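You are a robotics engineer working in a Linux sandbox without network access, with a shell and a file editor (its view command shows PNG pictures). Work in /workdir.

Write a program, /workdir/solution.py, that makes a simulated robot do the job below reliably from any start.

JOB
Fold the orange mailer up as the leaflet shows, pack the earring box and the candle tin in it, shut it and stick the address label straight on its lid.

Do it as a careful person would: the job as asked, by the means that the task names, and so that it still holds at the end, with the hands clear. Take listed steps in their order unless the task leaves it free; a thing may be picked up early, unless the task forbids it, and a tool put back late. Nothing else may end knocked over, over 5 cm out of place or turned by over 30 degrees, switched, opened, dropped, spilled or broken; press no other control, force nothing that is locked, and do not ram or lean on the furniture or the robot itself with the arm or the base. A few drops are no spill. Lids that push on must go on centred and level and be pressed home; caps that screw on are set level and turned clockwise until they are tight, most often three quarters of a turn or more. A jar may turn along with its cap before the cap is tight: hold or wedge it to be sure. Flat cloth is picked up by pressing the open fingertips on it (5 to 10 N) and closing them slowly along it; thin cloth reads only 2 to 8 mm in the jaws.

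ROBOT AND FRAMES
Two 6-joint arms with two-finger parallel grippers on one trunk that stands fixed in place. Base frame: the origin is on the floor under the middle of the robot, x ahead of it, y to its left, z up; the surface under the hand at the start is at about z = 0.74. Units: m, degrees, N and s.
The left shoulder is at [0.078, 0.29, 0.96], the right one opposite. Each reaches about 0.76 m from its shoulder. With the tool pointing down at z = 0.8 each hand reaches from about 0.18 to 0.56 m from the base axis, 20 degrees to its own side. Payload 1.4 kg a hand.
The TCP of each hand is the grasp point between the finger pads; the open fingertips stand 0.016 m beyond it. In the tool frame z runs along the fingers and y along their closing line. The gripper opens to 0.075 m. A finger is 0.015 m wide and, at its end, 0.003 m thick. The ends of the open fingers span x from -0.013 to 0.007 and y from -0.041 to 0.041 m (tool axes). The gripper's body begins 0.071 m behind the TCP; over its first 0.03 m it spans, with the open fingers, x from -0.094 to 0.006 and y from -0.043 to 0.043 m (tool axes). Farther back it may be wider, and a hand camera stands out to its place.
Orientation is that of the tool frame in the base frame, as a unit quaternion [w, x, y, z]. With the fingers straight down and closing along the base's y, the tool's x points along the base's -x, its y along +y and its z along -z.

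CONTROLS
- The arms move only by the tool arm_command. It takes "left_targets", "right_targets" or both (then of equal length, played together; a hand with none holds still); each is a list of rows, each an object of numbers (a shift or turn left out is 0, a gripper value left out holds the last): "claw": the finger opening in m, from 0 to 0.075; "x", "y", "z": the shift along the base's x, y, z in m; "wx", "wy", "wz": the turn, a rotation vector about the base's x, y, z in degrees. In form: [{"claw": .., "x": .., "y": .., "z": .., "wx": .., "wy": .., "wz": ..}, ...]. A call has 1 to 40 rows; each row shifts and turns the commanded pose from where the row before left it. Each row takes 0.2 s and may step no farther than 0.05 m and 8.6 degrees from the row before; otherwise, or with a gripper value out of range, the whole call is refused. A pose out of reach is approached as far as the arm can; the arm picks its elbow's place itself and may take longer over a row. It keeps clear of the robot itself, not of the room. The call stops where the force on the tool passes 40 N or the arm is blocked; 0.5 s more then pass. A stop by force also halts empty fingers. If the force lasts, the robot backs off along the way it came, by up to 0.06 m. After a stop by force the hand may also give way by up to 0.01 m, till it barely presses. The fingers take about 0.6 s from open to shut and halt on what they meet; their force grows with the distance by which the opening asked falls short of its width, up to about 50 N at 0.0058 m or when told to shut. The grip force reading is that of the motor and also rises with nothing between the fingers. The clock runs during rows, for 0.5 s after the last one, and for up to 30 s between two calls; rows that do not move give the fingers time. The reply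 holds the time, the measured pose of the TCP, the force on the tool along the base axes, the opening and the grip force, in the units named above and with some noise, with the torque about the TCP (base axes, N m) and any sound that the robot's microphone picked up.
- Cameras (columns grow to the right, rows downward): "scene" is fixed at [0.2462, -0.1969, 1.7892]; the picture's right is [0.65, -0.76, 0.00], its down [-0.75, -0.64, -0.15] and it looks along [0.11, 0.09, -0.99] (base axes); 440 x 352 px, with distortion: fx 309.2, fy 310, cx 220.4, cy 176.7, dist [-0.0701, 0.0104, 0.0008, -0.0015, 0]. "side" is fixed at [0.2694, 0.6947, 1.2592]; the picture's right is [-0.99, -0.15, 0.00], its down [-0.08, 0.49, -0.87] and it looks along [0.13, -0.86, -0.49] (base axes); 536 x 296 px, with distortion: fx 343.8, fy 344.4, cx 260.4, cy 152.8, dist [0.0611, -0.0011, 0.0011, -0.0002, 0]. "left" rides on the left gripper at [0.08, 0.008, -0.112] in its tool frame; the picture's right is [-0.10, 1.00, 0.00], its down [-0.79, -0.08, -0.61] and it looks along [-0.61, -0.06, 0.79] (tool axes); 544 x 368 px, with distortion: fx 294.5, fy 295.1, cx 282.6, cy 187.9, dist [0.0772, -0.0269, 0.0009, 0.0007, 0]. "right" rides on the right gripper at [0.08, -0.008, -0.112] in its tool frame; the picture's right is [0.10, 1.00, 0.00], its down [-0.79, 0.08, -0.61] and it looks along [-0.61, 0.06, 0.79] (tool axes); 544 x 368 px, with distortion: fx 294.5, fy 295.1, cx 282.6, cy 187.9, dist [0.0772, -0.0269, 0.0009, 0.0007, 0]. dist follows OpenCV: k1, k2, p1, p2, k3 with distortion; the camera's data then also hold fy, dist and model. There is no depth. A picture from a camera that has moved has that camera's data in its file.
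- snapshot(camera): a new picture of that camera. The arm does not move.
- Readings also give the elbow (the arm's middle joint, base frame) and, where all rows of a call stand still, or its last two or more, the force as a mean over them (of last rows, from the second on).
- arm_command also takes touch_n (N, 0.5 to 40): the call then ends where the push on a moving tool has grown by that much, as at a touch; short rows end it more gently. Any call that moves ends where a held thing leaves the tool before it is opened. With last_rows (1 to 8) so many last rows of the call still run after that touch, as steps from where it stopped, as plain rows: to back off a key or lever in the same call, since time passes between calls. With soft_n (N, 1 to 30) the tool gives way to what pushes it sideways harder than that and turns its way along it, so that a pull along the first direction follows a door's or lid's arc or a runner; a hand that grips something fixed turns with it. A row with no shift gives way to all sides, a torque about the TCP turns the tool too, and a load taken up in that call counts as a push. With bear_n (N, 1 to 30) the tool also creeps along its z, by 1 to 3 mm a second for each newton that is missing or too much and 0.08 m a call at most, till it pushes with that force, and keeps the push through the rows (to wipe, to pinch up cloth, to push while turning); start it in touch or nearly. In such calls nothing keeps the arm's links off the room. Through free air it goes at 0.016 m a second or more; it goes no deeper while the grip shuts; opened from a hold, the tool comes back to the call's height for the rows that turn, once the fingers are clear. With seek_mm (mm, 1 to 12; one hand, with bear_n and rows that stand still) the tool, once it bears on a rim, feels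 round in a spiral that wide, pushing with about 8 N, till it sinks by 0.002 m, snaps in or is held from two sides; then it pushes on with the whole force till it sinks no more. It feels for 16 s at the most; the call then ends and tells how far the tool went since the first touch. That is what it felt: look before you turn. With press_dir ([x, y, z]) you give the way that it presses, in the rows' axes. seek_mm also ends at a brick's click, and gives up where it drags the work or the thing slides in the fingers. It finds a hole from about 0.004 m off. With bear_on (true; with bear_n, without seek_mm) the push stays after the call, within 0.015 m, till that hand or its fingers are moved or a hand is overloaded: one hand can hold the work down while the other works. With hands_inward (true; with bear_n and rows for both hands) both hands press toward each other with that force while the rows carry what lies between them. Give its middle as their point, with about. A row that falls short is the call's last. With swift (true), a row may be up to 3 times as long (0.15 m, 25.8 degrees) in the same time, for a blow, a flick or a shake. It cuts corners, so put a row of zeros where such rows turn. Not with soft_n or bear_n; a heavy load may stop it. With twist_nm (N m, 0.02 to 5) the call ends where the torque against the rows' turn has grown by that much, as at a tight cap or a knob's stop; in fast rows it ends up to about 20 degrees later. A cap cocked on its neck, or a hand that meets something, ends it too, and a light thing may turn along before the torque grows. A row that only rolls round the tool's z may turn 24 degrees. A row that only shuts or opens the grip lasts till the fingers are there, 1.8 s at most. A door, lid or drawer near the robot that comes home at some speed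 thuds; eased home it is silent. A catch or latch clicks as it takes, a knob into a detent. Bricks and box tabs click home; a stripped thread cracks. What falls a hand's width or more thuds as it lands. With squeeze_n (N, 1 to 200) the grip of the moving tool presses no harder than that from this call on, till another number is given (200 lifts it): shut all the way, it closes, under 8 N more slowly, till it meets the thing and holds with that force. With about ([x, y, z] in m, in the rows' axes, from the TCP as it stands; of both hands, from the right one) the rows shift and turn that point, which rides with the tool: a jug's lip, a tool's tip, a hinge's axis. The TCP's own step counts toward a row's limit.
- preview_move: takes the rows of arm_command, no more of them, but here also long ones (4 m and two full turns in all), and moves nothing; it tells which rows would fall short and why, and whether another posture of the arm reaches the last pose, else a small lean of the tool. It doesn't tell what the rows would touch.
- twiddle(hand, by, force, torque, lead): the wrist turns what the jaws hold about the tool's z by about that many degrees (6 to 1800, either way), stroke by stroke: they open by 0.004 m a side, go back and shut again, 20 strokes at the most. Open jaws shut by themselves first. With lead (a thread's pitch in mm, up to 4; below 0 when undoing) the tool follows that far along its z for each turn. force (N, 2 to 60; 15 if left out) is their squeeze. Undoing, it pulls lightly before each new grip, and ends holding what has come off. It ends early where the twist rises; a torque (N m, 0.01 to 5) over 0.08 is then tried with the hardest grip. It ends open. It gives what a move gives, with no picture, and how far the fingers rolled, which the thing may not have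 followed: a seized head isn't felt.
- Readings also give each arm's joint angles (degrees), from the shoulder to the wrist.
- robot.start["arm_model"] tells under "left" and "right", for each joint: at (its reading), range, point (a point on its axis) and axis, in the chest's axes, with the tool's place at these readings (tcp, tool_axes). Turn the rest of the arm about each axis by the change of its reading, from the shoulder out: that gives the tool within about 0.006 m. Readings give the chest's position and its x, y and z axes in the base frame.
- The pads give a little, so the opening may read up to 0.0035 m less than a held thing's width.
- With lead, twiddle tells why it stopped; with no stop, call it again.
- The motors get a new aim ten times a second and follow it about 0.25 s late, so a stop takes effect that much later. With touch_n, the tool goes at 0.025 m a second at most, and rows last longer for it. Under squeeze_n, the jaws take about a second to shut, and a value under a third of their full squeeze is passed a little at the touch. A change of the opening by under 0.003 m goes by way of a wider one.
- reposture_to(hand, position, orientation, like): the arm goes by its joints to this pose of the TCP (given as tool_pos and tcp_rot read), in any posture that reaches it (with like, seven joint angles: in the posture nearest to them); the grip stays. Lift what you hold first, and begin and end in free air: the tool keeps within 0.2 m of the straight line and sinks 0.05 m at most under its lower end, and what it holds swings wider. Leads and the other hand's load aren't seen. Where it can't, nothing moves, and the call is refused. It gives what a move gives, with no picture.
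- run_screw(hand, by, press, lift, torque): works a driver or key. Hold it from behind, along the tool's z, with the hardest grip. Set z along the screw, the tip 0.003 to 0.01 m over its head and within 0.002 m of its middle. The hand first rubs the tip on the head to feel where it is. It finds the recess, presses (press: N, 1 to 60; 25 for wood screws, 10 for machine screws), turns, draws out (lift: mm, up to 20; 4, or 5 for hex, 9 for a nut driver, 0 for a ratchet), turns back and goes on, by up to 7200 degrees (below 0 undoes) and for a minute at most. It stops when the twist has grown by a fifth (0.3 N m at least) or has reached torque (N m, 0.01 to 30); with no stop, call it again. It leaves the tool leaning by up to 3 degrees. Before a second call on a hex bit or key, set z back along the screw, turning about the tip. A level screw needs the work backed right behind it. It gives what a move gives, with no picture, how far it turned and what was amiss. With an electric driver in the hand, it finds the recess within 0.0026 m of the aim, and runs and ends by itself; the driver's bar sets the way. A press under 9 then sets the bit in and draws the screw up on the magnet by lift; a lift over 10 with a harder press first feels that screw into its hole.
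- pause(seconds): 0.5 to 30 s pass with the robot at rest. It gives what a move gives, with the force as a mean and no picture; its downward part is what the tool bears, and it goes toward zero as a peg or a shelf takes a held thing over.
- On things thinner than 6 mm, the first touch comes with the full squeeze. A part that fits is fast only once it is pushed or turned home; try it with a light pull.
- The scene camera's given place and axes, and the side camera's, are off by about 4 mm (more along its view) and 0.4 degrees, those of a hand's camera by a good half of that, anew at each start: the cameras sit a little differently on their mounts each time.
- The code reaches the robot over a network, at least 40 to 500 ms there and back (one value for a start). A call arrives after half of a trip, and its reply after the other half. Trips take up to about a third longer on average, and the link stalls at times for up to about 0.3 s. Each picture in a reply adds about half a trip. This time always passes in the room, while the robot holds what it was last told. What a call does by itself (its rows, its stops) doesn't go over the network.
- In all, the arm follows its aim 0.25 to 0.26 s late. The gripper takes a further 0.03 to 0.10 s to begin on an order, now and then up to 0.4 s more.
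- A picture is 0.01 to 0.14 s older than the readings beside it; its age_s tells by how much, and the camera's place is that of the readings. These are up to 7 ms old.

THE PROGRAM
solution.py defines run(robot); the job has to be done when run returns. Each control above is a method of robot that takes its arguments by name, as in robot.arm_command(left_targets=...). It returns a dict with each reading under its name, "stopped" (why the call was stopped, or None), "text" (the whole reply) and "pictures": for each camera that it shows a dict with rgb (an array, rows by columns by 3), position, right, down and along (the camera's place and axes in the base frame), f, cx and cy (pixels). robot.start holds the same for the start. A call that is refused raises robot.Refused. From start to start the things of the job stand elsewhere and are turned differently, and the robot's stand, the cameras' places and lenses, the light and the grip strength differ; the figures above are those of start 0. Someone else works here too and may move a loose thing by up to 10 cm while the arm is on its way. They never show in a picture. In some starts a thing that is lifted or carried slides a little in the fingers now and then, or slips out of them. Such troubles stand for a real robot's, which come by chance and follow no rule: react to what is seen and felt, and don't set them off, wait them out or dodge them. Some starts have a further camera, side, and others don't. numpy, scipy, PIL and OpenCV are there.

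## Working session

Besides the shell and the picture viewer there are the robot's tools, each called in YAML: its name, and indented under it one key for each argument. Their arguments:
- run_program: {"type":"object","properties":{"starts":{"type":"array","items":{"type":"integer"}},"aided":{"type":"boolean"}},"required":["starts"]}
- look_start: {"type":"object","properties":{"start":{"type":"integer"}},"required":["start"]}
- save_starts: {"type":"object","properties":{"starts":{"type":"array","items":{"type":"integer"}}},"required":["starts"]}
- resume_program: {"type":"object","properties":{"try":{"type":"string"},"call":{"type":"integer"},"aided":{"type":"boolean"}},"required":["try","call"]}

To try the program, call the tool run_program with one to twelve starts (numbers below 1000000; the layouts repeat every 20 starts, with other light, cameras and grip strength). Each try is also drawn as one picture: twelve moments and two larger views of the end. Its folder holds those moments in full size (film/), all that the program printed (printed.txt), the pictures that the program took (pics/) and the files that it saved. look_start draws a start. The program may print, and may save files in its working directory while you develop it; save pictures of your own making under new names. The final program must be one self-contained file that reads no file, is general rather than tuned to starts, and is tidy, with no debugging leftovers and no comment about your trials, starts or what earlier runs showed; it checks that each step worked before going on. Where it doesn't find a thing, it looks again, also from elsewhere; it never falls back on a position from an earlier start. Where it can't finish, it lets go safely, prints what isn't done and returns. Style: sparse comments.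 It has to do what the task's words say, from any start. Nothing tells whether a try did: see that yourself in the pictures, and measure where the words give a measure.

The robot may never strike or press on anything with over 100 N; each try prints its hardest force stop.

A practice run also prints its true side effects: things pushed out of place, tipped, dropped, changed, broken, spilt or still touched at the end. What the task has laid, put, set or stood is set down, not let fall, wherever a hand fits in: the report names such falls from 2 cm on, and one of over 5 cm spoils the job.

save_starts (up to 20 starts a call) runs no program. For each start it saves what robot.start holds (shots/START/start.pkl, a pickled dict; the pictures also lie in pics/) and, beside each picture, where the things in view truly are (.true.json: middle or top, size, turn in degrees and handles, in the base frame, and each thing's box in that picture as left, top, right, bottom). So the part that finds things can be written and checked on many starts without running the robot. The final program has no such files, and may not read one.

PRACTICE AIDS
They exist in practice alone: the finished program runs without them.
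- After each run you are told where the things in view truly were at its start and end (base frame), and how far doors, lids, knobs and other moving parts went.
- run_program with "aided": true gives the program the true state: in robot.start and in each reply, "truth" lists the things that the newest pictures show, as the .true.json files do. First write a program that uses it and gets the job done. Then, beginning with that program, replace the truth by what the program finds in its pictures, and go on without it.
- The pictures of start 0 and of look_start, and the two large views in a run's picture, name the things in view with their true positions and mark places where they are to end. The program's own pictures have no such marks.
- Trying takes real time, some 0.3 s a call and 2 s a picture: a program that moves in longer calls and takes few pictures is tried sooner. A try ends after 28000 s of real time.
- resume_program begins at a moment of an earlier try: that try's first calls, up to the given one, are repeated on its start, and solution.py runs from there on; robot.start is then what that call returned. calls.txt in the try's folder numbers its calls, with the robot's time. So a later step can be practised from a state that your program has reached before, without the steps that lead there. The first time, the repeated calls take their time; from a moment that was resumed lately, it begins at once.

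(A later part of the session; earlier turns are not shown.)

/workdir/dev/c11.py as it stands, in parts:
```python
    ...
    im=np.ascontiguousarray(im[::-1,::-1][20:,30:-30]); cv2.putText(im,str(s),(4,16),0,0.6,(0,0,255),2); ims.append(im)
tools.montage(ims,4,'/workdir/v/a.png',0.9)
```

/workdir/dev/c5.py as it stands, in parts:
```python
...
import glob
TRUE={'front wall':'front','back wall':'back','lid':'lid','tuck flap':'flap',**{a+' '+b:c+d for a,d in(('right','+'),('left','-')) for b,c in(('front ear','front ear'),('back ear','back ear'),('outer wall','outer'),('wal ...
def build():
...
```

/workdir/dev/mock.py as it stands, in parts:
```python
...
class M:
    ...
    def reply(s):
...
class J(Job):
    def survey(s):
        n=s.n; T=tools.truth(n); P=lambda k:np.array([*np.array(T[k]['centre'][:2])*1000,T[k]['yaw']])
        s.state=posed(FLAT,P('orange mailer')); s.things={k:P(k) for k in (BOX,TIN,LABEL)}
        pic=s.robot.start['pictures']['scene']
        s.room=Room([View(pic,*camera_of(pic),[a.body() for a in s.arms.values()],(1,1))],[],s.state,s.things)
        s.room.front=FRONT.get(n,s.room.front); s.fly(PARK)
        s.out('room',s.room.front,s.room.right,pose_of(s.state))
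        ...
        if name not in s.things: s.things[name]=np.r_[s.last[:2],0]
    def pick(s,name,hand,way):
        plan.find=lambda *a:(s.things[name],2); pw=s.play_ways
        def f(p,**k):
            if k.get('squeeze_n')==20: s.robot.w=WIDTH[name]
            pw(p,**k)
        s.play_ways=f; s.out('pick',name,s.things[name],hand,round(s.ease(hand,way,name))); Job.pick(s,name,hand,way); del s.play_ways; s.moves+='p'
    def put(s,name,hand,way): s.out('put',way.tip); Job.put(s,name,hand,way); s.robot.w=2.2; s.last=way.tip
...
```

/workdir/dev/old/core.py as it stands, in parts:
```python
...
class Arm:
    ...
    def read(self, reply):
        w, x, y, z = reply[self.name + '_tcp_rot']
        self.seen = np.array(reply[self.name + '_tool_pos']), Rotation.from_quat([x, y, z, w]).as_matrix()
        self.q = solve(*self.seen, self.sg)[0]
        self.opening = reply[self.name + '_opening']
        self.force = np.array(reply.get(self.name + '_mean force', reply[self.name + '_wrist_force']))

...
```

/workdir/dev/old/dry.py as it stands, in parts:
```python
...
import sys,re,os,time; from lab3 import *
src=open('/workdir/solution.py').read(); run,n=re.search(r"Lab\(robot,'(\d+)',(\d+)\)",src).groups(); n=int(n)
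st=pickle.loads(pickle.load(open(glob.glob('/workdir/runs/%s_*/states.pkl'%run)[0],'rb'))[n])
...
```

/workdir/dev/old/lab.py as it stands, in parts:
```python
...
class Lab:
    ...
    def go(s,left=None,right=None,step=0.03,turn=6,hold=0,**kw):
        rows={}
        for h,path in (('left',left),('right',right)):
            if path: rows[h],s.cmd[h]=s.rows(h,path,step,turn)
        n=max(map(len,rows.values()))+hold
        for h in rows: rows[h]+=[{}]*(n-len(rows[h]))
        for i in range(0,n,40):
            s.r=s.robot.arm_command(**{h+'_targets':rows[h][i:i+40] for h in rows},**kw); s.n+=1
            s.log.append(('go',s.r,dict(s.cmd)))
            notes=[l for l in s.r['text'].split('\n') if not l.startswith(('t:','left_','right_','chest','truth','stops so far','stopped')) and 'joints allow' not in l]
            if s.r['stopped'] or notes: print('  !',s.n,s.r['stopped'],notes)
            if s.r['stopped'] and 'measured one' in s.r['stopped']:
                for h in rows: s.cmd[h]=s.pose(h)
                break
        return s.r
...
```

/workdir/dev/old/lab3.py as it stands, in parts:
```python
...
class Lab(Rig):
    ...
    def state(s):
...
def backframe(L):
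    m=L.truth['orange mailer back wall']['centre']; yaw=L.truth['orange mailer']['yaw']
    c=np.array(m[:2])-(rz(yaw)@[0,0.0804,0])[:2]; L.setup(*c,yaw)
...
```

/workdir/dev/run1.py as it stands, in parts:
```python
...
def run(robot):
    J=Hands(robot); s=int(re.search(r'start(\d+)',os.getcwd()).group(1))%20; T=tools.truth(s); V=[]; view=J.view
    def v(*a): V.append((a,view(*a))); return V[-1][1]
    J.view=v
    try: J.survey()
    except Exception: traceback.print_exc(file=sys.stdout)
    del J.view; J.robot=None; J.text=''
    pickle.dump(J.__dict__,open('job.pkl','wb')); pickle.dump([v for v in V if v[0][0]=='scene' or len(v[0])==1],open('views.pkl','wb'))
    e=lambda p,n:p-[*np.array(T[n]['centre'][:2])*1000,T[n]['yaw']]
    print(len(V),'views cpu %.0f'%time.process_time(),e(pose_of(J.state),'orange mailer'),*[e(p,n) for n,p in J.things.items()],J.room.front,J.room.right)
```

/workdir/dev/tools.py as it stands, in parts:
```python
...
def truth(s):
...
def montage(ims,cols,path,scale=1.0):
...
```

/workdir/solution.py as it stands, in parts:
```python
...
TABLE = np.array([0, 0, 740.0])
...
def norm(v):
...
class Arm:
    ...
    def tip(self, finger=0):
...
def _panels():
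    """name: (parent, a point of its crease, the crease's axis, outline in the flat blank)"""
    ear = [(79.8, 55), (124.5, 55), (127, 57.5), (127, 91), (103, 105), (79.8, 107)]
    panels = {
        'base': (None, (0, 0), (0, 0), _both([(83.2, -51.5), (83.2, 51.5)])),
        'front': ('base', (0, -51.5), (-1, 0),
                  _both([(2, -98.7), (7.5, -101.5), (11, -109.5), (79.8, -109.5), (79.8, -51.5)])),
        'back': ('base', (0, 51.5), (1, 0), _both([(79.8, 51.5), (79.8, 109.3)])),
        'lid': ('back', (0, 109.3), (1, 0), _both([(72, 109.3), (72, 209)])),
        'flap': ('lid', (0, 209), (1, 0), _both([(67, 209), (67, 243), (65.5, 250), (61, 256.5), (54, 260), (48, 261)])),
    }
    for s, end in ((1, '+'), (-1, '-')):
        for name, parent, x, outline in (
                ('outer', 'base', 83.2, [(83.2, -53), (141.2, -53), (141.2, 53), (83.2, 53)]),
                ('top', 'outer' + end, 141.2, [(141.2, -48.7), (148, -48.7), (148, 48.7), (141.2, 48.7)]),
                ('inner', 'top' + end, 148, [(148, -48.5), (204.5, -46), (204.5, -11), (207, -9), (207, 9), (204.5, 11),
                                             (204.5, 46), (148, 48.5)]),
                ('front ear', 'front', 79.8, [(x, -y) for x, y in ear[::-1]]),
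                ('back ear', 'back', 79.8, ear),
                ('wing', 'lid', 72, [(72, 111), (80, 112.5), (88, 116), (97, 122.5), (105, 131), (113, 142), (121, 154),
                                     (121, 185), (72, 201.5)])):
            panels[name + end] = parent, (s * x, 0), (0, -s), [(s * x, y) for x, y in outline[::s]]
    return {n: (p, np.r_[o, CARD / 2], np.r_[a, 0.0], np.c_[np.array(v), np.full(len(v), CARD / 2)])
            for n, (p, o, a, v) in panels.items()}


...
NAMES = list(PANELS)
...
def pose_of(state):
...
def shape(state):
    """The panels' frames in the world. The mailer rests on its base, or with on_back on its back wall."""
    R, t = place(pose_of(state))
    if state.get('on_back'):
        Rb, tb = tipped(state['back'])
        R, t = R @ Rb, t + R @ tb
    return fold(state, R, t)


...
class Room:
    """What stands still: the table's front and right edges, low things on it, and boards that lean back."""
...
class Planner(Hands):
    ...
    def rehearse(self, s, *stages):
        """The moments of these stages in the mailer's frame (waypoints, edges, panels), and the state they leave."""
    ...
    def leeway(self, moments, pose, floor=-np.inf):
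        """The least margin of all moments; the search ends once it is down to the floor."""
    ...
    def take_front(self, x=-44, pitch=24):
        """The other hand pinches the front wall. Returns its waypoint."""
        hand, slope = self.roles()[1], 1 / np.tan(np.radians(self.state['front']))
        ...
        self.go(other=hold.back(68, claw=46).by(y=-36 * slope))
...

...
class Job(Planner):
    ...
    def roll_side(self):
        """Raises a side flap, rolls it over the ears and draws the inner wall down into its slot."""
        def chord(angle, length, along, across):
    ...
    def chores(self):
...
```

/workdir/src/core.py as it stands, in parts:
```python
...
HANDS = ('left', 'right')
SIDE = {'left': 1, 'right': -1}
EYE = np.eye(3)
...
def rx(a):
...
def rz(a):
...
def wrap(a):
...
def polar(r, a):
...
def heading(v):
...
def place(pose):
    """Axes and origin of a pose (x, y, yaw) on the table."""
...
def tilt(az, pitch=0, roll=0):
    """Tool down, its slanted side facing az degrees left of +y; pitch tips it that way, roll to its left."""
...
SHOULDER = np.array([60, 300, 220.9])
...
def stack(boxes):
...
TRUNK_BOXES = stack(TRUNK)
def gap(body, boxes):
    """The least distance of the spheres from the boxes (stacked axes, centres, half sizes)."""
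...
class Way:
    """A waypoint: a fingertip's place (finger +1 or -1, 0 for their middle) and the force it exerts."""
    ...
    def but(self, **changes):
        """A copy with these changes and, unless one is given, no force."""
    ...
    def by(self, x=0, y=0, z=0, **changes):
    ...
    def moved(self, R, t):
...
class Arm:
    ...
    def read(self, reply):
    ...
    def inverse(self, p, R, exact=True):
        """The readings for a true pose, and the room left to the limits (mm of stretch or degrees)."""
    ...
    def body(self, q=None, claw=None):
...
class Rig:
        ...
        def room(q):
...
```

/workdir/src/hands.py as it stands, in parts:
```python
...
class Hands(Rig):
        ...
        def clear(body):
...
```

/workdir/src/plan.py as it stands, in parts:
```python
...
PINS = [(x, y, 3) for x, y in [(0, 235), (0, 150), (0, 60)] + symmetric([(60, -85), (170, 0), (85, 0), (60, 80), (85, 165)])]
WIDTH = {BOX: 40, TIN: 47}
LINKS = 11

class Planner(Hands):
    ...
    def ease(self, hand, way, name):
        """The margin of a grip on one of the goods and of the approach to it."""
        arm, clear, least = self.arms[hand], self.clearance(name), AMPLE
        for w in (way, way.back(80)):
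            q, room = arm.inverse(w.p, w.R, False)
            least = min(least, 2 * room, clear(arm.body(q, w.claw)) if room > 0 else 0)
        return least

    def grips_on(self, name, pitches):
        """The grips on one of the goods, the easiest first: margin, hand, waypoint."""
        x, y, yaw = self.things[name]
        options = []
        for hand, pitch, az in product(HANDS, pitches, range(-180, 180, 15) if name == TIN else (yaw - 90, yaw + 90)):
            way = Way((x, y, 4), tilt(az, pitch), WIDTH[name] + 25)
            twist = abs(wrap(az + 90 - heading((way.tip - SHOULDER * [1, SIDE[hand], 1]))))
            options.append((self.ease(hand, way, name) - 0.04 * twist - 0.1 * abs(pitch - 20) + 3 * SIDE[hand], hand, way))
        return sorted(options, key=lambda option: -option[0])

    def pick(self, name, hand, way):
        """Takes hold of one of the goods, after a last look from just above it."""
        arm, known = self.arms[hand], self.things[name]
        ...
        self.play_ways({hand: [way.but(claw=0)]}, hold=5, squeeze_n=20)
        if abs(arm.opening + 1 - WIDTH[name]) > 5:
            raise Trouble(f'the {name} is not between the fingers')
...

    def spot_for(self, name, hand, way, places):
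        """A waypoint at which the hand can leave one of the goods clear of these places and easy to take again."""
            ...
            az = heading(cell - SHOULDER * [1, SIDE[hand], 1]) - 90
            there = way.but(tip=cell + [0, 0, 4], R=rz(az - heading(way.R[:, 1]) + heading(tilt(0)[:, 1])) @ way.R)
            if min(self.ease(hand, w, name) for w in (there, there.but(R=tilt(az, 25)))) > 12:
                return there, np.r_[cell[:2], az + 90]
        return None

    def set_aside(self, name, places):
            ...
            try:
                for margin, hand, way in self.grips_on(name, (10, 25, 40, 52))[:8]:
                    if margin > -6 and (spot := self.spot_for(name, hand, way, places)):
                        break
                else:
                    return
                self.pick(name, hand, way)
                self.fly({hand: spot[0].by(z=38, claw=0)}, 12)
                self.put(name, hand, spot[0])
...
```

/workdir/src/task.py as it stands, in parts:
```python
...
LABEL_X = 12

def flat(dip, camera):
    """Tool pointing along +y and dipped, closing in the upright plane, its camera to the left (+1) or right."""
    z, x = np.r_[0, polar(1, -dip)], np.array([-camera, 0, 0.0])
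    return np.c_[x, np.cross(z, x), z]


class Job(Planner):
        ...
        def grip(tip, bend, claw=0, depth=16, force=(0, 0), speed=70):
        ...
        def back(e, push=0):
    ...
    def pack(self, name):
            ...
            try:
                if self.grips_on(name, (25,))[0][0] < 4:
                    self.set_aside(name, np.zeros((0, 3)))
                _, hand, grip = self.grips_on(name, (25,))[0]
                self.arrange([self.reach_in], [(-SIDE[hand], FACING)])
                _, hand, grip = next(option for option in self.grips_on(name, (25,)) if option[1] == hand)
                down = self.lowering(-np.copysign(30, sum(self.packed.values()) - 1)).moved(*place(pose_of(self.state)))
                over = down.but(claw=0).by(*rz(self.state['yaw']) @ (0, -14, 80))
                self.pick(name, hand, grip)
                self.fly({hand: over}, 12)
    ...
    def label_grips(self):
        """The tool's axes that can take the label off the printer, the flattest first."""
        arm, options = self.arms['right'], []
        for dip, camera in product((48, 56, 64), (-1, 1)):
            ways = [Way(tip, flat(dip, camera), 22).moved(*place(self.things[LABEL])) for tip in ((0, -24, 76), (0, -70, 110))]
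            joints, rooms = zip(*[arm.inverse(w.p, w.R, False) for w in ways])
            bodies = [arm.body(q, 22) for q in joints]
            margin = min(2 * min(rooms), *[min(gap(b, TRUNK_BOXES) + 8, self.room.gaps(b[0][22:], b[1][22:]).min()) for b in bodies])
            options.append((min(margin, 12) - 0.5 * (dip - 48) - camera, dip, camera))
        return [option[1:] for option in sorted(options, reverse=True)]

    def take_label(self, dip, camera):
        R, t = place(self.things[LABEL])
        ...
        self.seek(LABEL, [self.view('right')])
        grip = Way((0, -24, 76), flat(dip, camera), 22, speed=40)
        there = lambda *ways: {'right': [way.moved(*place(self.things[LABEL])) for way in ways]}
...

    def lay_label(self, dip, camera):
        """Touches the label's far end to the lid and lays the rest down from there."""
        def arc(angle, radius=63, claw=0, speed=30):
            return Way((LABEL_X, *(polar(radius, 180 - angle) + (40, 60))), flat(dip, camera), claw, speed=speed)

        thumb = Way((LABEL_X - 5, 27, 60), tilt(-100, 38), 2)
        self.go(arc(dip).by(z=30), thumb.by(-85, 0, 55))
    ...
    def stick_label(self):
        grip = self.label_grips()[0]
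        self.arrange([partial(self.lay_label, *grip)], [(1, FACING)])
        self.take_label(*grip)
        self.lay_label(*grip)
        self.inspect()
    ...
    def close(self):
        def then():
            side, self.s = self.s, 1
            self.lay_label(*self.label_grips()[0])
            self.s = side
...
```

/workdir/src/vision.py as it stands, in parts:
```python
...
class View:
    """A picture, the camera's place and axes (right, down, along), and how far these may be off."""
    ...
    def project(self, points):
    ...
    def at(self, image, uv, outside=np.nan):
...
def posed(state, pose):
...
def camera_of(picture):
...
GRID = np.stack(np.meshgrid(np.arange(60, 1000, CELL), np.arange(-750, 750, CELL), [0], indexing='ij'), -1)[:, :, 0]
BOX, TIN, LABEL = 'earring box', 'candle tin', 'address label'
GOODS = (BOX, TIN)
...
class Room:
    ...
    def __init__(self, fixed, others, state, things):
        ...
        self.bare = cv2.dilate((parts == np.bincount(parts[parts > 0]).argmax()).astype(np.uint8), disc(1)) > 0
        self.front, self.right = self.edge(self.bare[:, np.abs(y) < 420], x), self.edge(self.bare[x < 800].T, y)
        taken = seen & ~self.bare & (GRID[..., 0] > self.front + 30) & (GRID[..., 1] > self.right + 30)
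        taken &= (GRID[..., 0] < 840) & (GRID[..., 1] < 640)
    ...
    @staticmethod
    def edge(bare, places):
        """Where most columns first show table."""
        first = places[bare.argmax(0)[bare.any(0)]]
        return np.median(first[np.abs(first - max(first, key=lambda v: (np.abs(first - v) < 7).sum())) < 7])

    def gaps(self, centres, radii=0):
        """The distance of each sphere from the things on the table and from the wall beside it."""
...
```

```bash
cd /workdir; python - <<'E'
p='/workdir/src/vision.py'; s=open(p).read()
s=s.replace('''        self.front, self.right = self.edge(self.bare[:, np.abs(y) < 420], x), self.edge(self.bare[x < 800].T, y)
''','''        self.front = self.edge(self.bare[:, np.abs(y) < 420], x, 420)
        self.right = self.edge(self.bare[x < 800].T, y, things[LABEL][1] - 80 if LABEL in things else -350)
''')
s=s.replace('''    def edge(bare, places):
        """Where most columns first show table."""
        first = places[bare.argmax(0)[bare.any(0)]]
''','''    def edge(bare, places, latest):
        """Where most columns first show table."""
        first = places[bare.argmax(0)[bare.any(0)]]
        first = np.r_[first[first < latest], latest]
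''')
open(p,'w').write(s)
p='/workdir/src/task.py'; s=open(p).read()
s=s.replace('''def flat(dip, camera):
    """Tool pointing along +y and dipped, closing in the upright plane, its camera to the left (+1) or right."""
    z, x = np.r_[0, polar(1, -dip)], np.array([-camera, 0, 0.0])
    return np.c_[x, np.cross(z, x), z]
''','''def flat(dip, camera, skew):
    """Jaws in a plane that dips toward +y, the camera to the left (+1) or right, the fingers skewed within the plane."""
    x = np.array([-camera, 0, 0.0])
    return rx(-dip) @ rz(skew) @ np.c_[x, np.cross(EYE[1], x), EYE[1]]
''')
s=s.replace('''        for dip, camera in product((48, 56, 64), (-1, 1)):
            ways = [Way(tip, flat(dip, camera), 22)''','''        for grip in product((40, 48, 56), (-1, 1), range(-32, 33, 8)):
            ways = [Way(tip, flat(*grip), 22)''')
s=s.replace('''            margin = min(2 * min(rooms), *[min(gap(b, TRUNK_BOXES) + 8, self.room.gaps(b[0][22:], b[1][22:]).min()) for b in bodies])
            options.append((min(margin, 12) - 0.5 * (dip - 48) - camera, dip, camera))
        return [option[1:] for option in sorted(options, reverse=True)]
''','''            margin = min(2 * min(rooms), *[min(gap(b, TRUNK_BOXES), self.room.gaps(b[0][22:], b[1][22:]).min()) + 6 for b in bodies])
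            options.append((min(margin, 18) - 0.6 * abs(grip[0] - 48) - grip[1] - 0.2 * abs(grip[2]), grip))
        return [grip for _, grip in sorted(options, reverse=True)]
''')
s=s.replace("def take_label(self, dip, camera):","def take_label(self, jaws):").replace("Way((0, -24, 76), flat(dip, camera), 22, speed=40)","Way((0, -24, 76), flat(*jaws), 22, speed=40)")
s=s.replace("def lay_label(self, dip, camera):","def lay_label(self, jaws):").replace("(40, 60))), flat(dip, camera), claw","(40, 60))), flat(*jaws), claw")
s=s.replace("thumb = Way((LABEL_X - 5, 27, 60), tilt(-100, 38), 2)","thumb, dip = Way((LABEL_X - 5, 27, 60), tilt(-100, 38), 2), jaws[0]")
s=s.replace("self.lay_label, *grip)","self.lay_label, grip)").replace("self.take_label(*grip)","self.take_label(grip)").replace("self.lay_label(*grip)","self.lay_label(grip)").replace("self.lay_label(*self.label_grips()[0])","self.lay_label(self.label_grips()[0])")
open(p,'w').write(s)
E
cat > dev/m3.py <<'E'
from mock import *
print(flat(48,-1,0).round(2)*100)
for n in range(20):
    m=M(pickle.load(open(f'/workdir/shots/{n}/start.pkl','rb'))); j=J(m); j.n=n; j.pics=0; j.moves=''; j.survey(); arm=j.arms['right']; o=[]
    for g in j.label_grips()[:3]:
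            ways=[Way(tip,flat(*g),22).moved(*place(j.things[LABEL])) for tip in ((0,-24,76),(0,-70,110))]
            Q,rooms=zip(*[arm.inverse(w.p,w.R,False) for w in ways]); B=[arm.body(q,22) for q in Q]
            a=[2*min(rooms),min(gap(b,TRUNK_BOXES)+6 for b in B),min(j.room.gaps(b[0][22:],b[1][22:]).min()+6 for b in B)]
            o.append('%s %d%s'%(g,min(30,min(a)),'jtr'[np.argmin(a)]))
    print(n,j.things[LABEL],j.room.front,j.room.right,' | '.join(o))
E
cd dev; python m3.py; cd ..; export OMP_NUM_THREADS=1; python dev/mock.py 0 1 2 3 4 5 6 7 8 9 > /tmp/a.txt 2>&1 & python dev/mock.py 10 11 12 13 14 15 16 17 18 19 > /tmp/b.txt 2>&1; wait; cat /tmp/a.txt /tmp/b.txt
```

```text
[[100.   0.   0.]
 [  0. -74.  67.]
 [  0. -67. -74.]]
0 [ 456. -447.  -67.] 207.0 -567.0 (48, 1, -24) 19r | (48, 1, -32) 30r | (56, 1, -24) 25r
1 [ 574. -257.  -78.] 324.0 -337.0 (48, -1, -32) 29r | (48, 1, -32) 25r | (56, -1, -32) 27r
2 [ 556. -298.  -92.] 264.0 -441.0 (48, -1, 0) 30r | (48, -1, 8) 28r | (48, -1, -8) 30r
3 [ 501. -370.  -57.] 168.0 -525.0 (48, 1, -24) 30r | (48, 1, -32) 30r | (56, 1, -16) 16r
4 [ 563. -369.  -68.] 327.0 -528.0 (48, 1, -8) 23r | (48, 1, -16) 30r | (48, -1, -32) 21j
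5 [ 332. -368. -114.] 171.0 -528.0 (48, -1, -8) 21j | (48, -1, -16) 30j | (56, -1, 0) 23j
6 [ 534. -235.  -52.] 207.0 -426.0 (48, 1, -8) 23r | (48, 1, -16) 30r | (48, -1, -32) 21j
7 [ 435. -358.  -76.] 219.0 -573.0 (48, 1, 0) 30r | (48, -1, -8) 17j | (48, -1, -16) 18j
8 [ 500. -362. -108.] 261.0 -528.0 (48, -1, 0) 30j | (48, -1, 8) 30j | (48, -1, -8) 30r
9 [ 633. -391. -123.] 363.0 -576.0 (48, -1, 0) 30r | (48, -1, 8) 30r | (48, -1, -8) 30r
10 [ 562. -357.  -62.] 258.0 -480.0 (48, 1, -32) 25r | (56, 1, -24) 17r | (48, 1, -24) 12r
11 [ 455. -201.  -94.] 180.0 -281.0 (48, -1, -16) 23r | (48, -1, -24) 30r | (48, -1, -32) 30r
12 [ 485. -417.  -69.] 216.0 -497.0 (48, -1, -32) 2r | (56, -1, -32) 3j | (48, 1, -32) 0r
13 [ 590. -266. -105.] 273.0 -432.0 (48, -1, 0) 30r | (48, -1, 8) 30r | (48, -1, -8) 30r
14 [ 583. -211.  -74.] 258.0 -435.0 (48, -1, 0) 30j | (48, -1, 8) 30j | (48, -1, -8) 30j
15 [ 414. -314.  -91.] 210.0 -417.0 (48, -1, -8) 23j | (48, 1, 0) 20j | (48, 1, -8) 17j
16 [ 298. -234. -129.] 168.0 -471.0 (48, -1, -16) 25t | (48, -1, -8) 15t | (56, -1, 0) 20t
17 [ 388. -325.  -88.] 258.0 -486.0 (48, 1, 0) 17j | (48, 1, 8) 26j | (56, -1, 0) 24j
18 [ 524. -390.  -97.] 321.0 -525.0 (48, -1, 0) 30r | (48, -1, 8) 30r | (48, -1, -8) 30j
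19 [ 467. -214.  -97.] 210.0 -429.0 (48, -1, 0) 30r | (48, -1, 8) 30r | (48, -1, -8) 25r
0 front 207 pps30 30 30 s30 30 s25 17 24 25 s29 p29 p22 s29 25 s30 30  | t 751 calls 313 pics 111 cpu 11 bad 0
1 front 324 pss30 30 30 s23 s30 s23 17 s30 26 s29 p29 p14 s23 s30 s26 26  | t 784 calls 336 pics 126 cpu 14 bad 0
2 front 264 s28 28 28 s30 s30 15 p18 s30 26 ps29 p29 p22 s29 17 30 30  | t 750 calls 314 pics 111 cpu 13 bad 0
3 front 168 ps30 30 30 s30 29 s27 18 23 24 15 p15 ps30 30 30 s30 30  | t 709 calls 294 pics 106 cpu 10 bad 0
4 front 327 ppss30 30 30 s30 30 17 20 17 21 21 p21 p21 29 25 s29 29  | t 706 calls 295 pics 103 cpu 10 bad 0
5 front 171 ps30 30 30 s30 s30 s27 18 23 24 15 p15 ps30 30 30 30 30  | t 705 calls 293 pics 106 cpu 10 bad 0
6 front 207 ps30 30 30 ps30 s30 s22 17 20 24 16 p16 ps30 30 30 s29 29  | t 739 calls 312 pics 111 cpu 13 bad 0
7 front 219 pps30 30 30 s30 30 15 20 17 21 21 p21 p21 29 25 s30 30  | t 695 calls 288 pics 99 cpu 12 bad 0
8 front 261 pps30 30 30 s30 30 17 20 17 21 21 p21 p21 29 25 30 30  | t 678 calls 280 pics 95 cpu 9 bad 0
FAIL packing the earring box the left hand cannot reach [587. 119.  77.]
9 front 363 s30 30 30 s30 30 s27 18 s30 22 18  | t 413 calls 167 pics 64 cpu 5 bad 0
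10 front 258 pps30 30 30 ss30 s30 s26 s29 s30 25 14 p14 ps30 30 s29 s30 30  | t 802 calls 345 pics 127 cpu 14 bad 0
11 front 180 ps22 25 25 pss29 22 s26 s29 s30 25 14 p14 ps26 s30 s26 30 30  | t 798 calls 339 pics 123 cpu 16 bad 0
12 front 216 sp30 30 30 s30 30 17 20 17 21 p21 p21 p21 29 25 s26 26  | t 687 calls 289 pics 99 cpu 12 bad 0
13 front 273 ps30 30 30 s30 30 s26 18 s30 23 p17 p17 ps30 30 30 30 30  | t 715 calls 303 pics 107 cpu 10 bad 0
14 front 258 sp30 30 30 s30 30 s27 18 23 24 15 p15 ps30 30 30 30 30  | t 697 calls 286 pics 102 cpu 9 bad 0
FAIL packing the candle tin the left hand cannot reach [370. 405.  77.]
15 front 210 s30 30 30 s25 s30 s26 18 s30 22 18 p18  | t 451 calls 190 pics 73 cpu 7 bad 0
16 front 168 s17 21 17 sp19 ps30 s21 17 s30 21 20 p20 ps30 30 22 30 30  | t 755 calls 316 pics 111 cpu 13 bad 0
17 front 258 pps30 30 30 s30 30 s26 18 p22 24 16 p16 ps30 30 30 s30 30  | t 747 calls 316 pics 108 cpu 12 bad 0
18 front 321 ps30 30 30 s30 30 17 20 17 21 21 p21 p21 29 25 30 30  | t 667 calls 270 pics 94 cpu 8 bad 0
19 front 210 pps30 30 30 ps11 s30 s0 s29 s30 21 20 p20 ps28 30 s30 30 30  | t 799 calls 341 pics 120 cpu 16 bad 0
```

```bash
cd /workdir; python - <<'E'
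p='/workdir/src/plan.py'; s=open(p).read()
s=s.replace('''        for w in (way, way.back(80)):
            q, room = arm.inverse(w.p, w.R, False)
            least = min(least, 2 * room, clear(arm.body(q, w.claw)) if room > 0 else 0)
''','''        for w in (way, way.by(z=38), way.back(80)):
            q, room = arm.inverse(w.p, w.R, False)
            least = min(least, 2 * room, clear(arm.body(q, w.claw)) + 6 if room > 1 else -99)
''')
open(p,'w').write(s)
E
cat > dev/m4.py <<'E'
from mock import *
ims=[]
for n in (9,15,19,16):
    m=M(pickle.load(open(f'/workdir/shots/{n}/start.pkl','rb'))); j=J(m); j.n=n; j.pics=0; j.moves=''; j.survey(); R=j.room
    pic=m.start['pictures']['scene']; v=View(pic,*camera_of(pic),[],(1,1)); uv=v.project(GRID)
    im=np.stack([v.at(v.rgb[...,k],uv,0) for k in range(3)],-1).astype(np.uint8); b=R.bare; im[b]=im[b]*[.85,1,.85]
    im[R.low==0]=im[R.low==0]*[.5,.5,.7]+[0,0,70]; im[R.tall<=0]=im[R.tall<=0]*[.7,.5,.5]+[70,0,0]; im[int((R.front-60)/3)]=(0,255,0); im[:,int((R.right+750)/3)]=(0,255,0)
    im=np.ascontiguousarray(im[::-1,::-1][20:,30:-30]); cv2.putText(im,str(n),(4,16),0,0.6,(0,0,255),2); ims.append(im)
    j.state=posed(j.state,(430,-100,0))
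    for name in GOODS: print(n,name,j.things[name],[(round(g[0]),g[1],g[2].R[:,2]*100) for g in j.grips_on(name,(10,25,40,52))[:3]])
tools.montage(ims,2,'/workdir/v/a.png',1.2)
E
cd dev; python m4.py
```

```text
9 earring box [ 601.  150. -114.] [(-100, 'left', array([ 17.,  39., -91.])), (-100, 'left', array([  7.,  16., -98.])), (-101, 'left', array([ -7., -16., -98.]))]
9 candle tin [680.  36. 120.] [(3, 'left', array([ 68., -39., -62.])), (-5, 'left', array([ 76., -20., -62.])), (-5, 'left', array([ 79.,   0., -62.]))]
15 earring box [267. 236. -10.] [(-7, 'left', array([ 17.,  -3., -98.])), (-17, 'left', array([ 42.,  -7., -91.])), (-98, 'left', array([ 63., -11., -77.]))]
15 candle tin [346. 429.  27.] [(-50, 'left', array([ 11.,  41., -91.])), (-50, 'left', array([  0.,  64., -77.])), (-51, 'left', array([ 17.,  62., -77.]))]
19 earring box [ 345.  287. -114.] [(30, 'left', array([ 17.,  39., -91.])), (29, 'left', array([  7.,  16., -98.])), (28, 'left', array([ 26.,  59., -77.]))]
19 candle tin [ 440.  401. -119.] [(32, 'left', array([ 41.,  11., -91.])), (32, 'left', array([ 17.,   4., -98.])), (32, 'left', array([ 42.,   0., -91.]))]
16 earring box [ 428.  333. -140.] [(-38, 'left', array([ 49.,  41., -77.])), (-39, 'left', array([ 32.,  27., -91.])), (-40, 'left', array([ 60.,  51., -62.]))]
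16 candle tin [497. 241. -52.] [(32, 'left', array([ 41., -11., -91.])), (32, 'left', array([ 42.,   0., -91.])), (32, 'left', array([ 17.,  -4., -98.]))]
```

View /workdir/v/a.png

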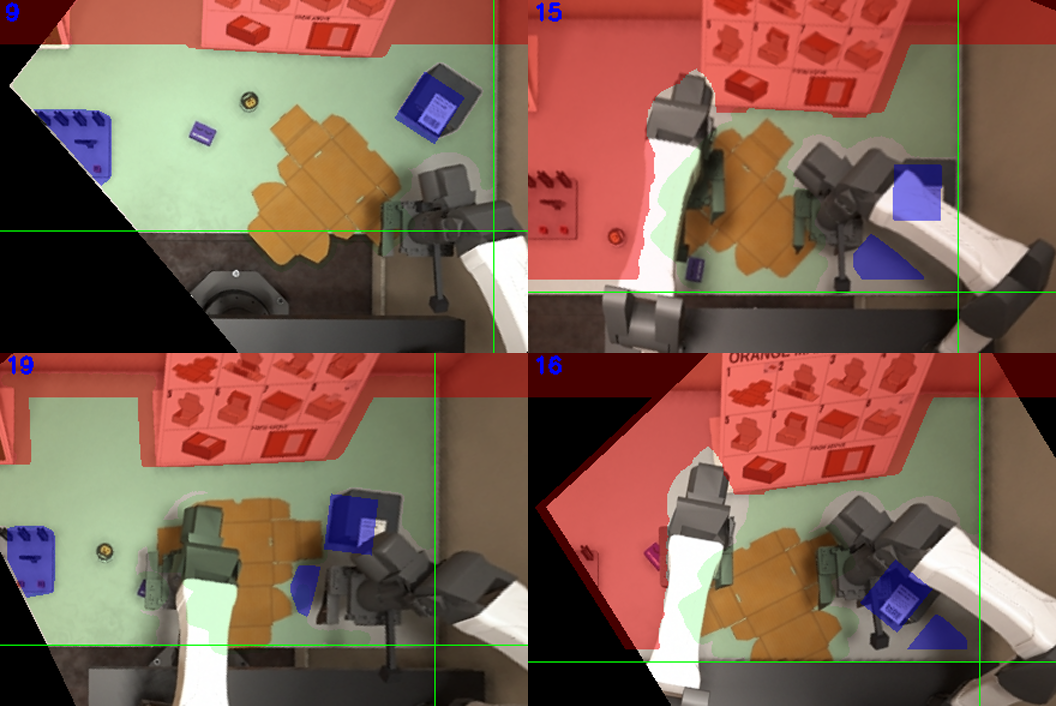

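```bash
cd /workdir; ls runs/055_start0/ runs/055_start0/pics | head -30; head -8 runs/055_start0/calls.txt; df -h . | tail -1; python - <<'E'
p='/workdir/src/plan.py'; s=open(p).read()
s=s.replace('''    def grips_on(self, name, pitches):
        """The grips on one of the goods, the easiest first: margin, hand, waypoint."""
        x, y, yaw = self.things[name]
        options = []
        for hand, pitch, az in product(HANDS, pitches, range(-180, 180, 15) if name == TIN else (yaw - 90, yaw + 90)):
            way = Way((x, y, 4), tilt(az, pitch), WIDTH[name] + 25)
            twist = abs(wrap(az + 90 - heading((way.tip - SHOULDER * [1, SIDE[hand], 1]))))
            options.append((self.ease(hand, way, name) - 0.04 * twist - 0.1 * abs(pitch - 20) + 3 * SIDE[hand], hand, way))
        return sorted(options, key=lambda option: -option[0])

    def pick(self, name, hand, way):
''','''    def grips_on(self, name, pitches, lengthwise=False):
        """The grips on one of the goods, the easiest first: margin, hand, waypoint and the width between the fingers."""
        x, y, yaw = self.things[name]
        across = [(yaw - 90, 40), (yaw + 90, 40)] + [(yaw, 56), (yaw + 180, 56)] * lengthwise
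        options = []
        for hand, pitch, (az, width) in product(HANDS, pitches, product(range(-180, 180, 15), [47]) if name == TIN else across):
            way = Way((x, y, 4), tilt(az, pitch), min(width + 25, 75))
            twist = abs(wrap(az + 90 - heading(way.tip - SHOULDER * [1, SIDE[hand], 1])))
            effort = 0.04 * twist + 0.1 * abs(pitch - 20) + 6 * (hand == 'right') + 4 * (width > 50)
            options.append((self.ease(hand, way, name) - effort, hand, way, width))
        return sorted(options, key=lambda option: -option[0])

    def pick(self, name, hand, way, width):
''')
s=s.replace("if abs(arm.opening + 1 - WIDTH[name]) > 5:","if abs(arm.opening + 1 - width) > 5:").replace("WIDTH = {BOX: 40, TIN: 47}\n","")
s=s.replace("def spot_for(self, name, hand, way, places):","def spot_for(self, name, hand, way, width, places):")
s=s.replace('''            there = way.but(tip=cell + [0, 0, 4], R=rz(az - heading(way.R[:, 1]) + heading(tilt(0)[:, 1])) @ way.R)
            if min(self.ease(hand, w, name) for w in (there, there.but(R=tilt(az, 25)))) > 12:
                return there, np.r_[cell[:2], az + 90]
''','''            lengthwise = 45 * (width > 50)
            there = way.but(tip=cell + [0, 0, 4], R=rz(az + lengthwise - heading(way.R[:, 1]) + 180) @ way.R)
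            if min(self.ease(hand, w, name) for w in (there, there.but(R=tilt(az - lengthwise, 25)))) > 12:
                return there, np.r_[cell[:2], az - lengthwise + 90]
''')
s=s.replace('''                for margin, hand, way in self.grips_on(name, (10, 25, 40, 52))[:8]:
                    if margin > -6 and (spot := self.spot_for(name, hand, way, places)):
                        break
                else:
                    return
                self.pick(name, hand, way)
''','''                for margin, hand, way, width in self.grips_on(name, (10, 22, 34, 46), True)[:8]:
                    if margin > -15 and (spot := self.spot_for(name, hand, way, width, places)):
                        break
                else:
                    return
                self.pick(name, hand, way, width)
''')
open(p,'w').write(s)
p='/workdir/src/task.py'; s=open(p).read()
s=s.replace('''                _, hand, grip = self.grips_on(name, (25,))[0]
''','''                hand = self.grips_on(name, (25,))[0][1]
''').replace('''                _, hand, grip = next(option for option in self.grips_on(name, (25,)) if option[1] == hand)
''','''                grip = next(option[1:] for option in self.grips_on(name, (25,)) if option[1] == hand)
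''').replace("self.pick(name, hand, grip)","self.pick(name, *grip)").replace("[0][0] < 4:","[0][0] < 2:")
open(p,'w').write(s)
p='/workdir/dev/mock.py'; s=open(p).read()
s=s.replace("def pick(s,name,hand,way):","def pick(s,name,hand,way,width):").replace("WIDTH[name]","width").replace("Job.pick(s,name,hand,way)","Job.pick(s,name,hand,way,width)")
open(p,'w').write(s)
E
python dev/mock.py 9 -v | tail -22; python -c "
import sys; sys.path.insert(0,'src'); from core import *; print(heading(tilt(0)[:,1]))"
```

```text
runs/055_start0/:
calls.txt
film
film.png
job.pkl
pics
printed.txt
solution.py
views.pkl

runs/055_start0/pics:
000_left.json
000_left.png
000_right.json
000_right.png
000_scene.json
000_scene.png
000_side.json
000_side.png
002_scene.json
002_scene.png
003_scene.json
003_scene.png
007_left.json
007_left.png
010_left.json
010_left.png
014_left.json
014_left.png
018_left.json
1 2.0 s arm_command
2 2.5 s snapshot
3 3.4 s snapshot
4 8.2 s arm_command
5 9.6 s pause
6 10.1 s snapshot
7 12.4 s arm_command
8 13.9 s pause
/dev/vda        252G  2.3G   79G   3% /
    at [480.  20. -90.] s -1 18 #4.2/5 
    pick earring box [582. 312.   1.] left 16
    put [485. -10.   7.]
packing the candle tin
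    pick candle tin [680.  36. 120.] left -6
    put [456. 330.   4.]
    at [480.  20. -90.] s -1 18 #4.2/5 
    pick candle tin [456. 330.   4.] left 30
    put [485.  50.   7.]
the tuck flap
    shove [480.  20. -90.] -> [420.  40. -90.] of [420.  40. -90.]
    at [420.  40. -90.] s 1 31 #9.1/25 
the right lid wing
    shove [420.  40. -90.] -> [440.  20. -90.] of [440.  20. -90.]
    at [440.  20. -90.] s 1 35 #3.2/30 
the left lid wing
    at [440.  20. -90.] s -1 31 #7.5/30 
shutting the lid
    at [440.  20. -90.] s -1 38 #1.0/54 
the address label
    at [440.  20. -90.] s 1 42 #1.6/35 
9 front 363 s30 30 30 s30 p30 s27 18 ps30 22 18 pp18 ps30 s30 30 30 30  | t 758 calls 323 pics 112 cpu 10 bad 0
180.0
```

```bash
cd /workdir; cat > dev/wrap.py <<'E'
import pickle,glob,os,time,traceback,sys
np.set_printoptions(suppress=True,precision=0,linewidth=220)
TRUE={'front wall':'front','back wall':'back','lid':'lid','tuck flap':'flap',**{a+' '+b:c+d for a,d in(('right','+'),('left','-')) for b,c in(('front ear','front ear'),('back ear','back ear'),('outer wall','outer'),('wall top','top'),('inner wall','inner'),('lid wing','wing'))}}
SHORT={n:{'front':'F','back':'B','lid':'L','flap':'T'}.get(n) or ''.join(w[0] for w in n.split())[:2].replace('fe','f').replace('be','b')+n[-1] for n in NAMES[1:]}
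LOG=open('log.txt','w')
def log(*a): print(*a,file=LOG,flush=True)
def iv(v): return '('+' '.join('%.0f'%x for x in v)+')'
class Dev(Job):
    n=0; truth={}; t=0; seen=[]
    def call(s,control,**a):
        r=Job.call(s,control,**a); s.n+=1; s.t=r.get('t',s.t)
        if 'truth' in r: s.truth={t['name']:t for t in r['truth']}
        notes=[l for l in r['text'].split('\n') if not l.startswith(('t:','left_','right_','chest','truth','stops so far','stopped')) and 'joints allow' not in l and l.strip()]
        if control!='snapshot' and (r['stopped'] or notes): log('  !',s.n,r['stopped'],*[x[:150] for x in notes])
        if control!='snapshot': s.reply=r
        return r
    def angles(s): return {v:s.truth['orange mailer '+k]['now'] for k,v in TRUE.items() if 'orange mailer '+k in s.truth}
    def true_pose(s):
        m=s.truth.get('orange mailer'); b=s.truth.get('orange mailer back wall')
        if not m: return None
        if m['tilt']>4 and b and b['centre'][2]<0.746 and (l:=s.truth.get('orange mailer lid')):
            d=np.subtract(l['centre'],b['centre'])[:2]; yaw=heading(d)-90
            return np.r_[np.array(b['centre'][:2])*1000-80.4*d/norm(d),yaw]
        return np.r_[np.array(m['centre'][:2])*1000,m['yaw']]
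    def real(s):
        p=s.true_pose(); e=pose_of(s.state); m=s.truth.get('orange mailer')
        o='' if p is None else iv(np.r_[((p-e)*[1,1,0]@rz(e[2]))[:2],wrap(p[2]-e[2])])+(' t%d'%m['tilt'] if m['tilt']>2 else '')
        return o+' '+' '.join('%s%.0f'%(SHORT[n],a) for n,a in s.angles().items() if abs(a)>2.5)
    def play_ways(s,paths,**k):
        try: Job.play_ways(s,paths,**k)
        finally:
            R,t=place(pose_of(s.state)); o=[]
            for h,w in paths.items():
                a=s.arms[h]; w=w[-1]; o.append('%s%s e%s F%s o%.1f'%(h[0],iv((w.tip-t)@R),iv((a.tip(w.finger)-w.tip)@R),iv(np.array(s.reply[h+'_wrist_force'])@R),a.opening))
            log('   ',s.n,*o,'|',s.real())
    def view(s,camera,slack=None):
        v=Job.view(s,camera,slack); s.pile={**getattr(s,'pile',{}),**s.truth}
        c=copy.copy(v); c.__dict__={k:x for k,x in v.__dict__.items() if k in('p','R','slack')}; s.seen=s.seen[-3:]+[(s.n,camera,c.__dict__,[a.body(claw=a.opening) for a in s.arms.values()])]
        return v
    def look(s,*hands,**k):
        if s.tape is not None: return
        guess=s.state; s.pile={}; t0=time.process_time()
        try: Job.look(s,*hands,**k)
        finally:
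            s.truth=s.pile; A=s.angles(); p=s.true_pose()
            pickle.dump((s.seen[-1-len(hands):],guess,k,s.state,A,p,s.s),open('look%03d.pkl'%s.n,'wb'))
            log('  LOOK',s.n,*[h[0] for h in hands],iv(pose_of(s.state)),'ob'*s.state['on_back'],' '.join('%s%.0f'%(SHORT[n],s.state[n]) for n in NAMES[1:] if abs(s.state[n])>2.5),'| true',s.real(),'| cpu %.1f'%(time.process_time()-t0))
    def seek(s,name,views=()):
        Job.seek(s,name,views); t=s.truth.get(name); log('  SEEK',s.n,name,iv(s.things[name]),t and iv([*np.array(t['centre'])*1000-TABLE,t['yaw'],t['tilt']]))
    def arrange(s,stages,plans):
        Job.arrange(s,stages,plans); log('  AT',s.n,iv(pose_of(s.state)),'s',s.s,'leeway %.0f'%s.leeway(s.rehearse(s.s,*stages)[0],pose_of(s.state)))
    def shove(s,path): log('  SHOVE',s.n,iv(path[0]),iv(path[-1])); Job.shove(s,path)
    def recover(s,trouble): log('  TROUBLE',s.n,trouble); Job.recover(s,trouble)
def run(robot):
    job=Dev(robot); first=0; start=int(re.search(r'start(\d+)',os.getcwd()).group(1))
    if RESUME:
        tr,first=RESUME[start] if isinstance(RESUME,dict) else RESUME
        class U(pickle.Unpickler):
            def find_class(s,m,n): return globals()[n] if n in('Arm','Room') else super().find_class(m,n)
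        d=pickle.load(open(f'/workdir/runs/{tr}_start{start}/job{first:02d}.pkl','rb'))
        for h,a in d.pop('arms').items(): job.arms[h].__dict__.update(a)
        room=d.pop('room'); job.room=Room.__new__(Room); job.room.__dict__.update(room); job.__dict__.update(d)
    try:
        for k,(name,chore) in enumerate(job.chores()):
            if k<first: continue
            if k:
                d={a:b for a,b in job.__dict__.items() if a not in('robot','text','seen')}; d['arms']={h:a.__dict__ for h,a in job.arms.items()}; d['room']=job.room.__dict__
                pickle.dump(d,open('job%02d.pkl'%k,'wb'))
            if k>LAST: break
            log('==',k,name,'call',job.n,'t %.0f cpu %.0f'%(job.t,time.process_time())); chore()
            if not k: log('  room',job.room.front,job.room.right)
        log('END',job.n,job.t); print('reached the end')
    except Trouble as trouble:
        job.recover(trouble); log('GAVE UP',name); print('gave up at',name)
    except Exception: traceback.print_exc(file=LOG); LOG.flush(); print('CRASH at',name)
E
cat > dev/build.py <<'E'
"""build.py            -> plain solution.py
build.py LAST [RESUME] -> with the logging wrapper; RESUME e.g. "('056',3)" or "{17:('056',3)}" """
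import re,sys
out=[]
for n in ('core','card','vision','hands','plan','task'):
    s=open(f'/workdir/src/{n}.py').read()
    s=re.sub(r'^from (core|card|vision|hands|plan) import \*\n+','',s,flags=re.M)
    out.append(s.rstrip('\n')+'\n')
s='\n\n'.join(out)
if len(sys.argv)>1: s+='\n\nLAST=%s; RESUME=%s\n'%(sys.argv[1],sys.argv[2] if len(sys.argv)>2 else None)+open('/workdir/dev/wrap.py').read()
open('/workdir/solution.py','w').write(s); compile(s,'s','exec'); print(s.count('\n'),'lines')
E
python dev/build.py 5; python -m pyflakes solution.py 2>/dev/null | head
```

```text
2056 lines
```

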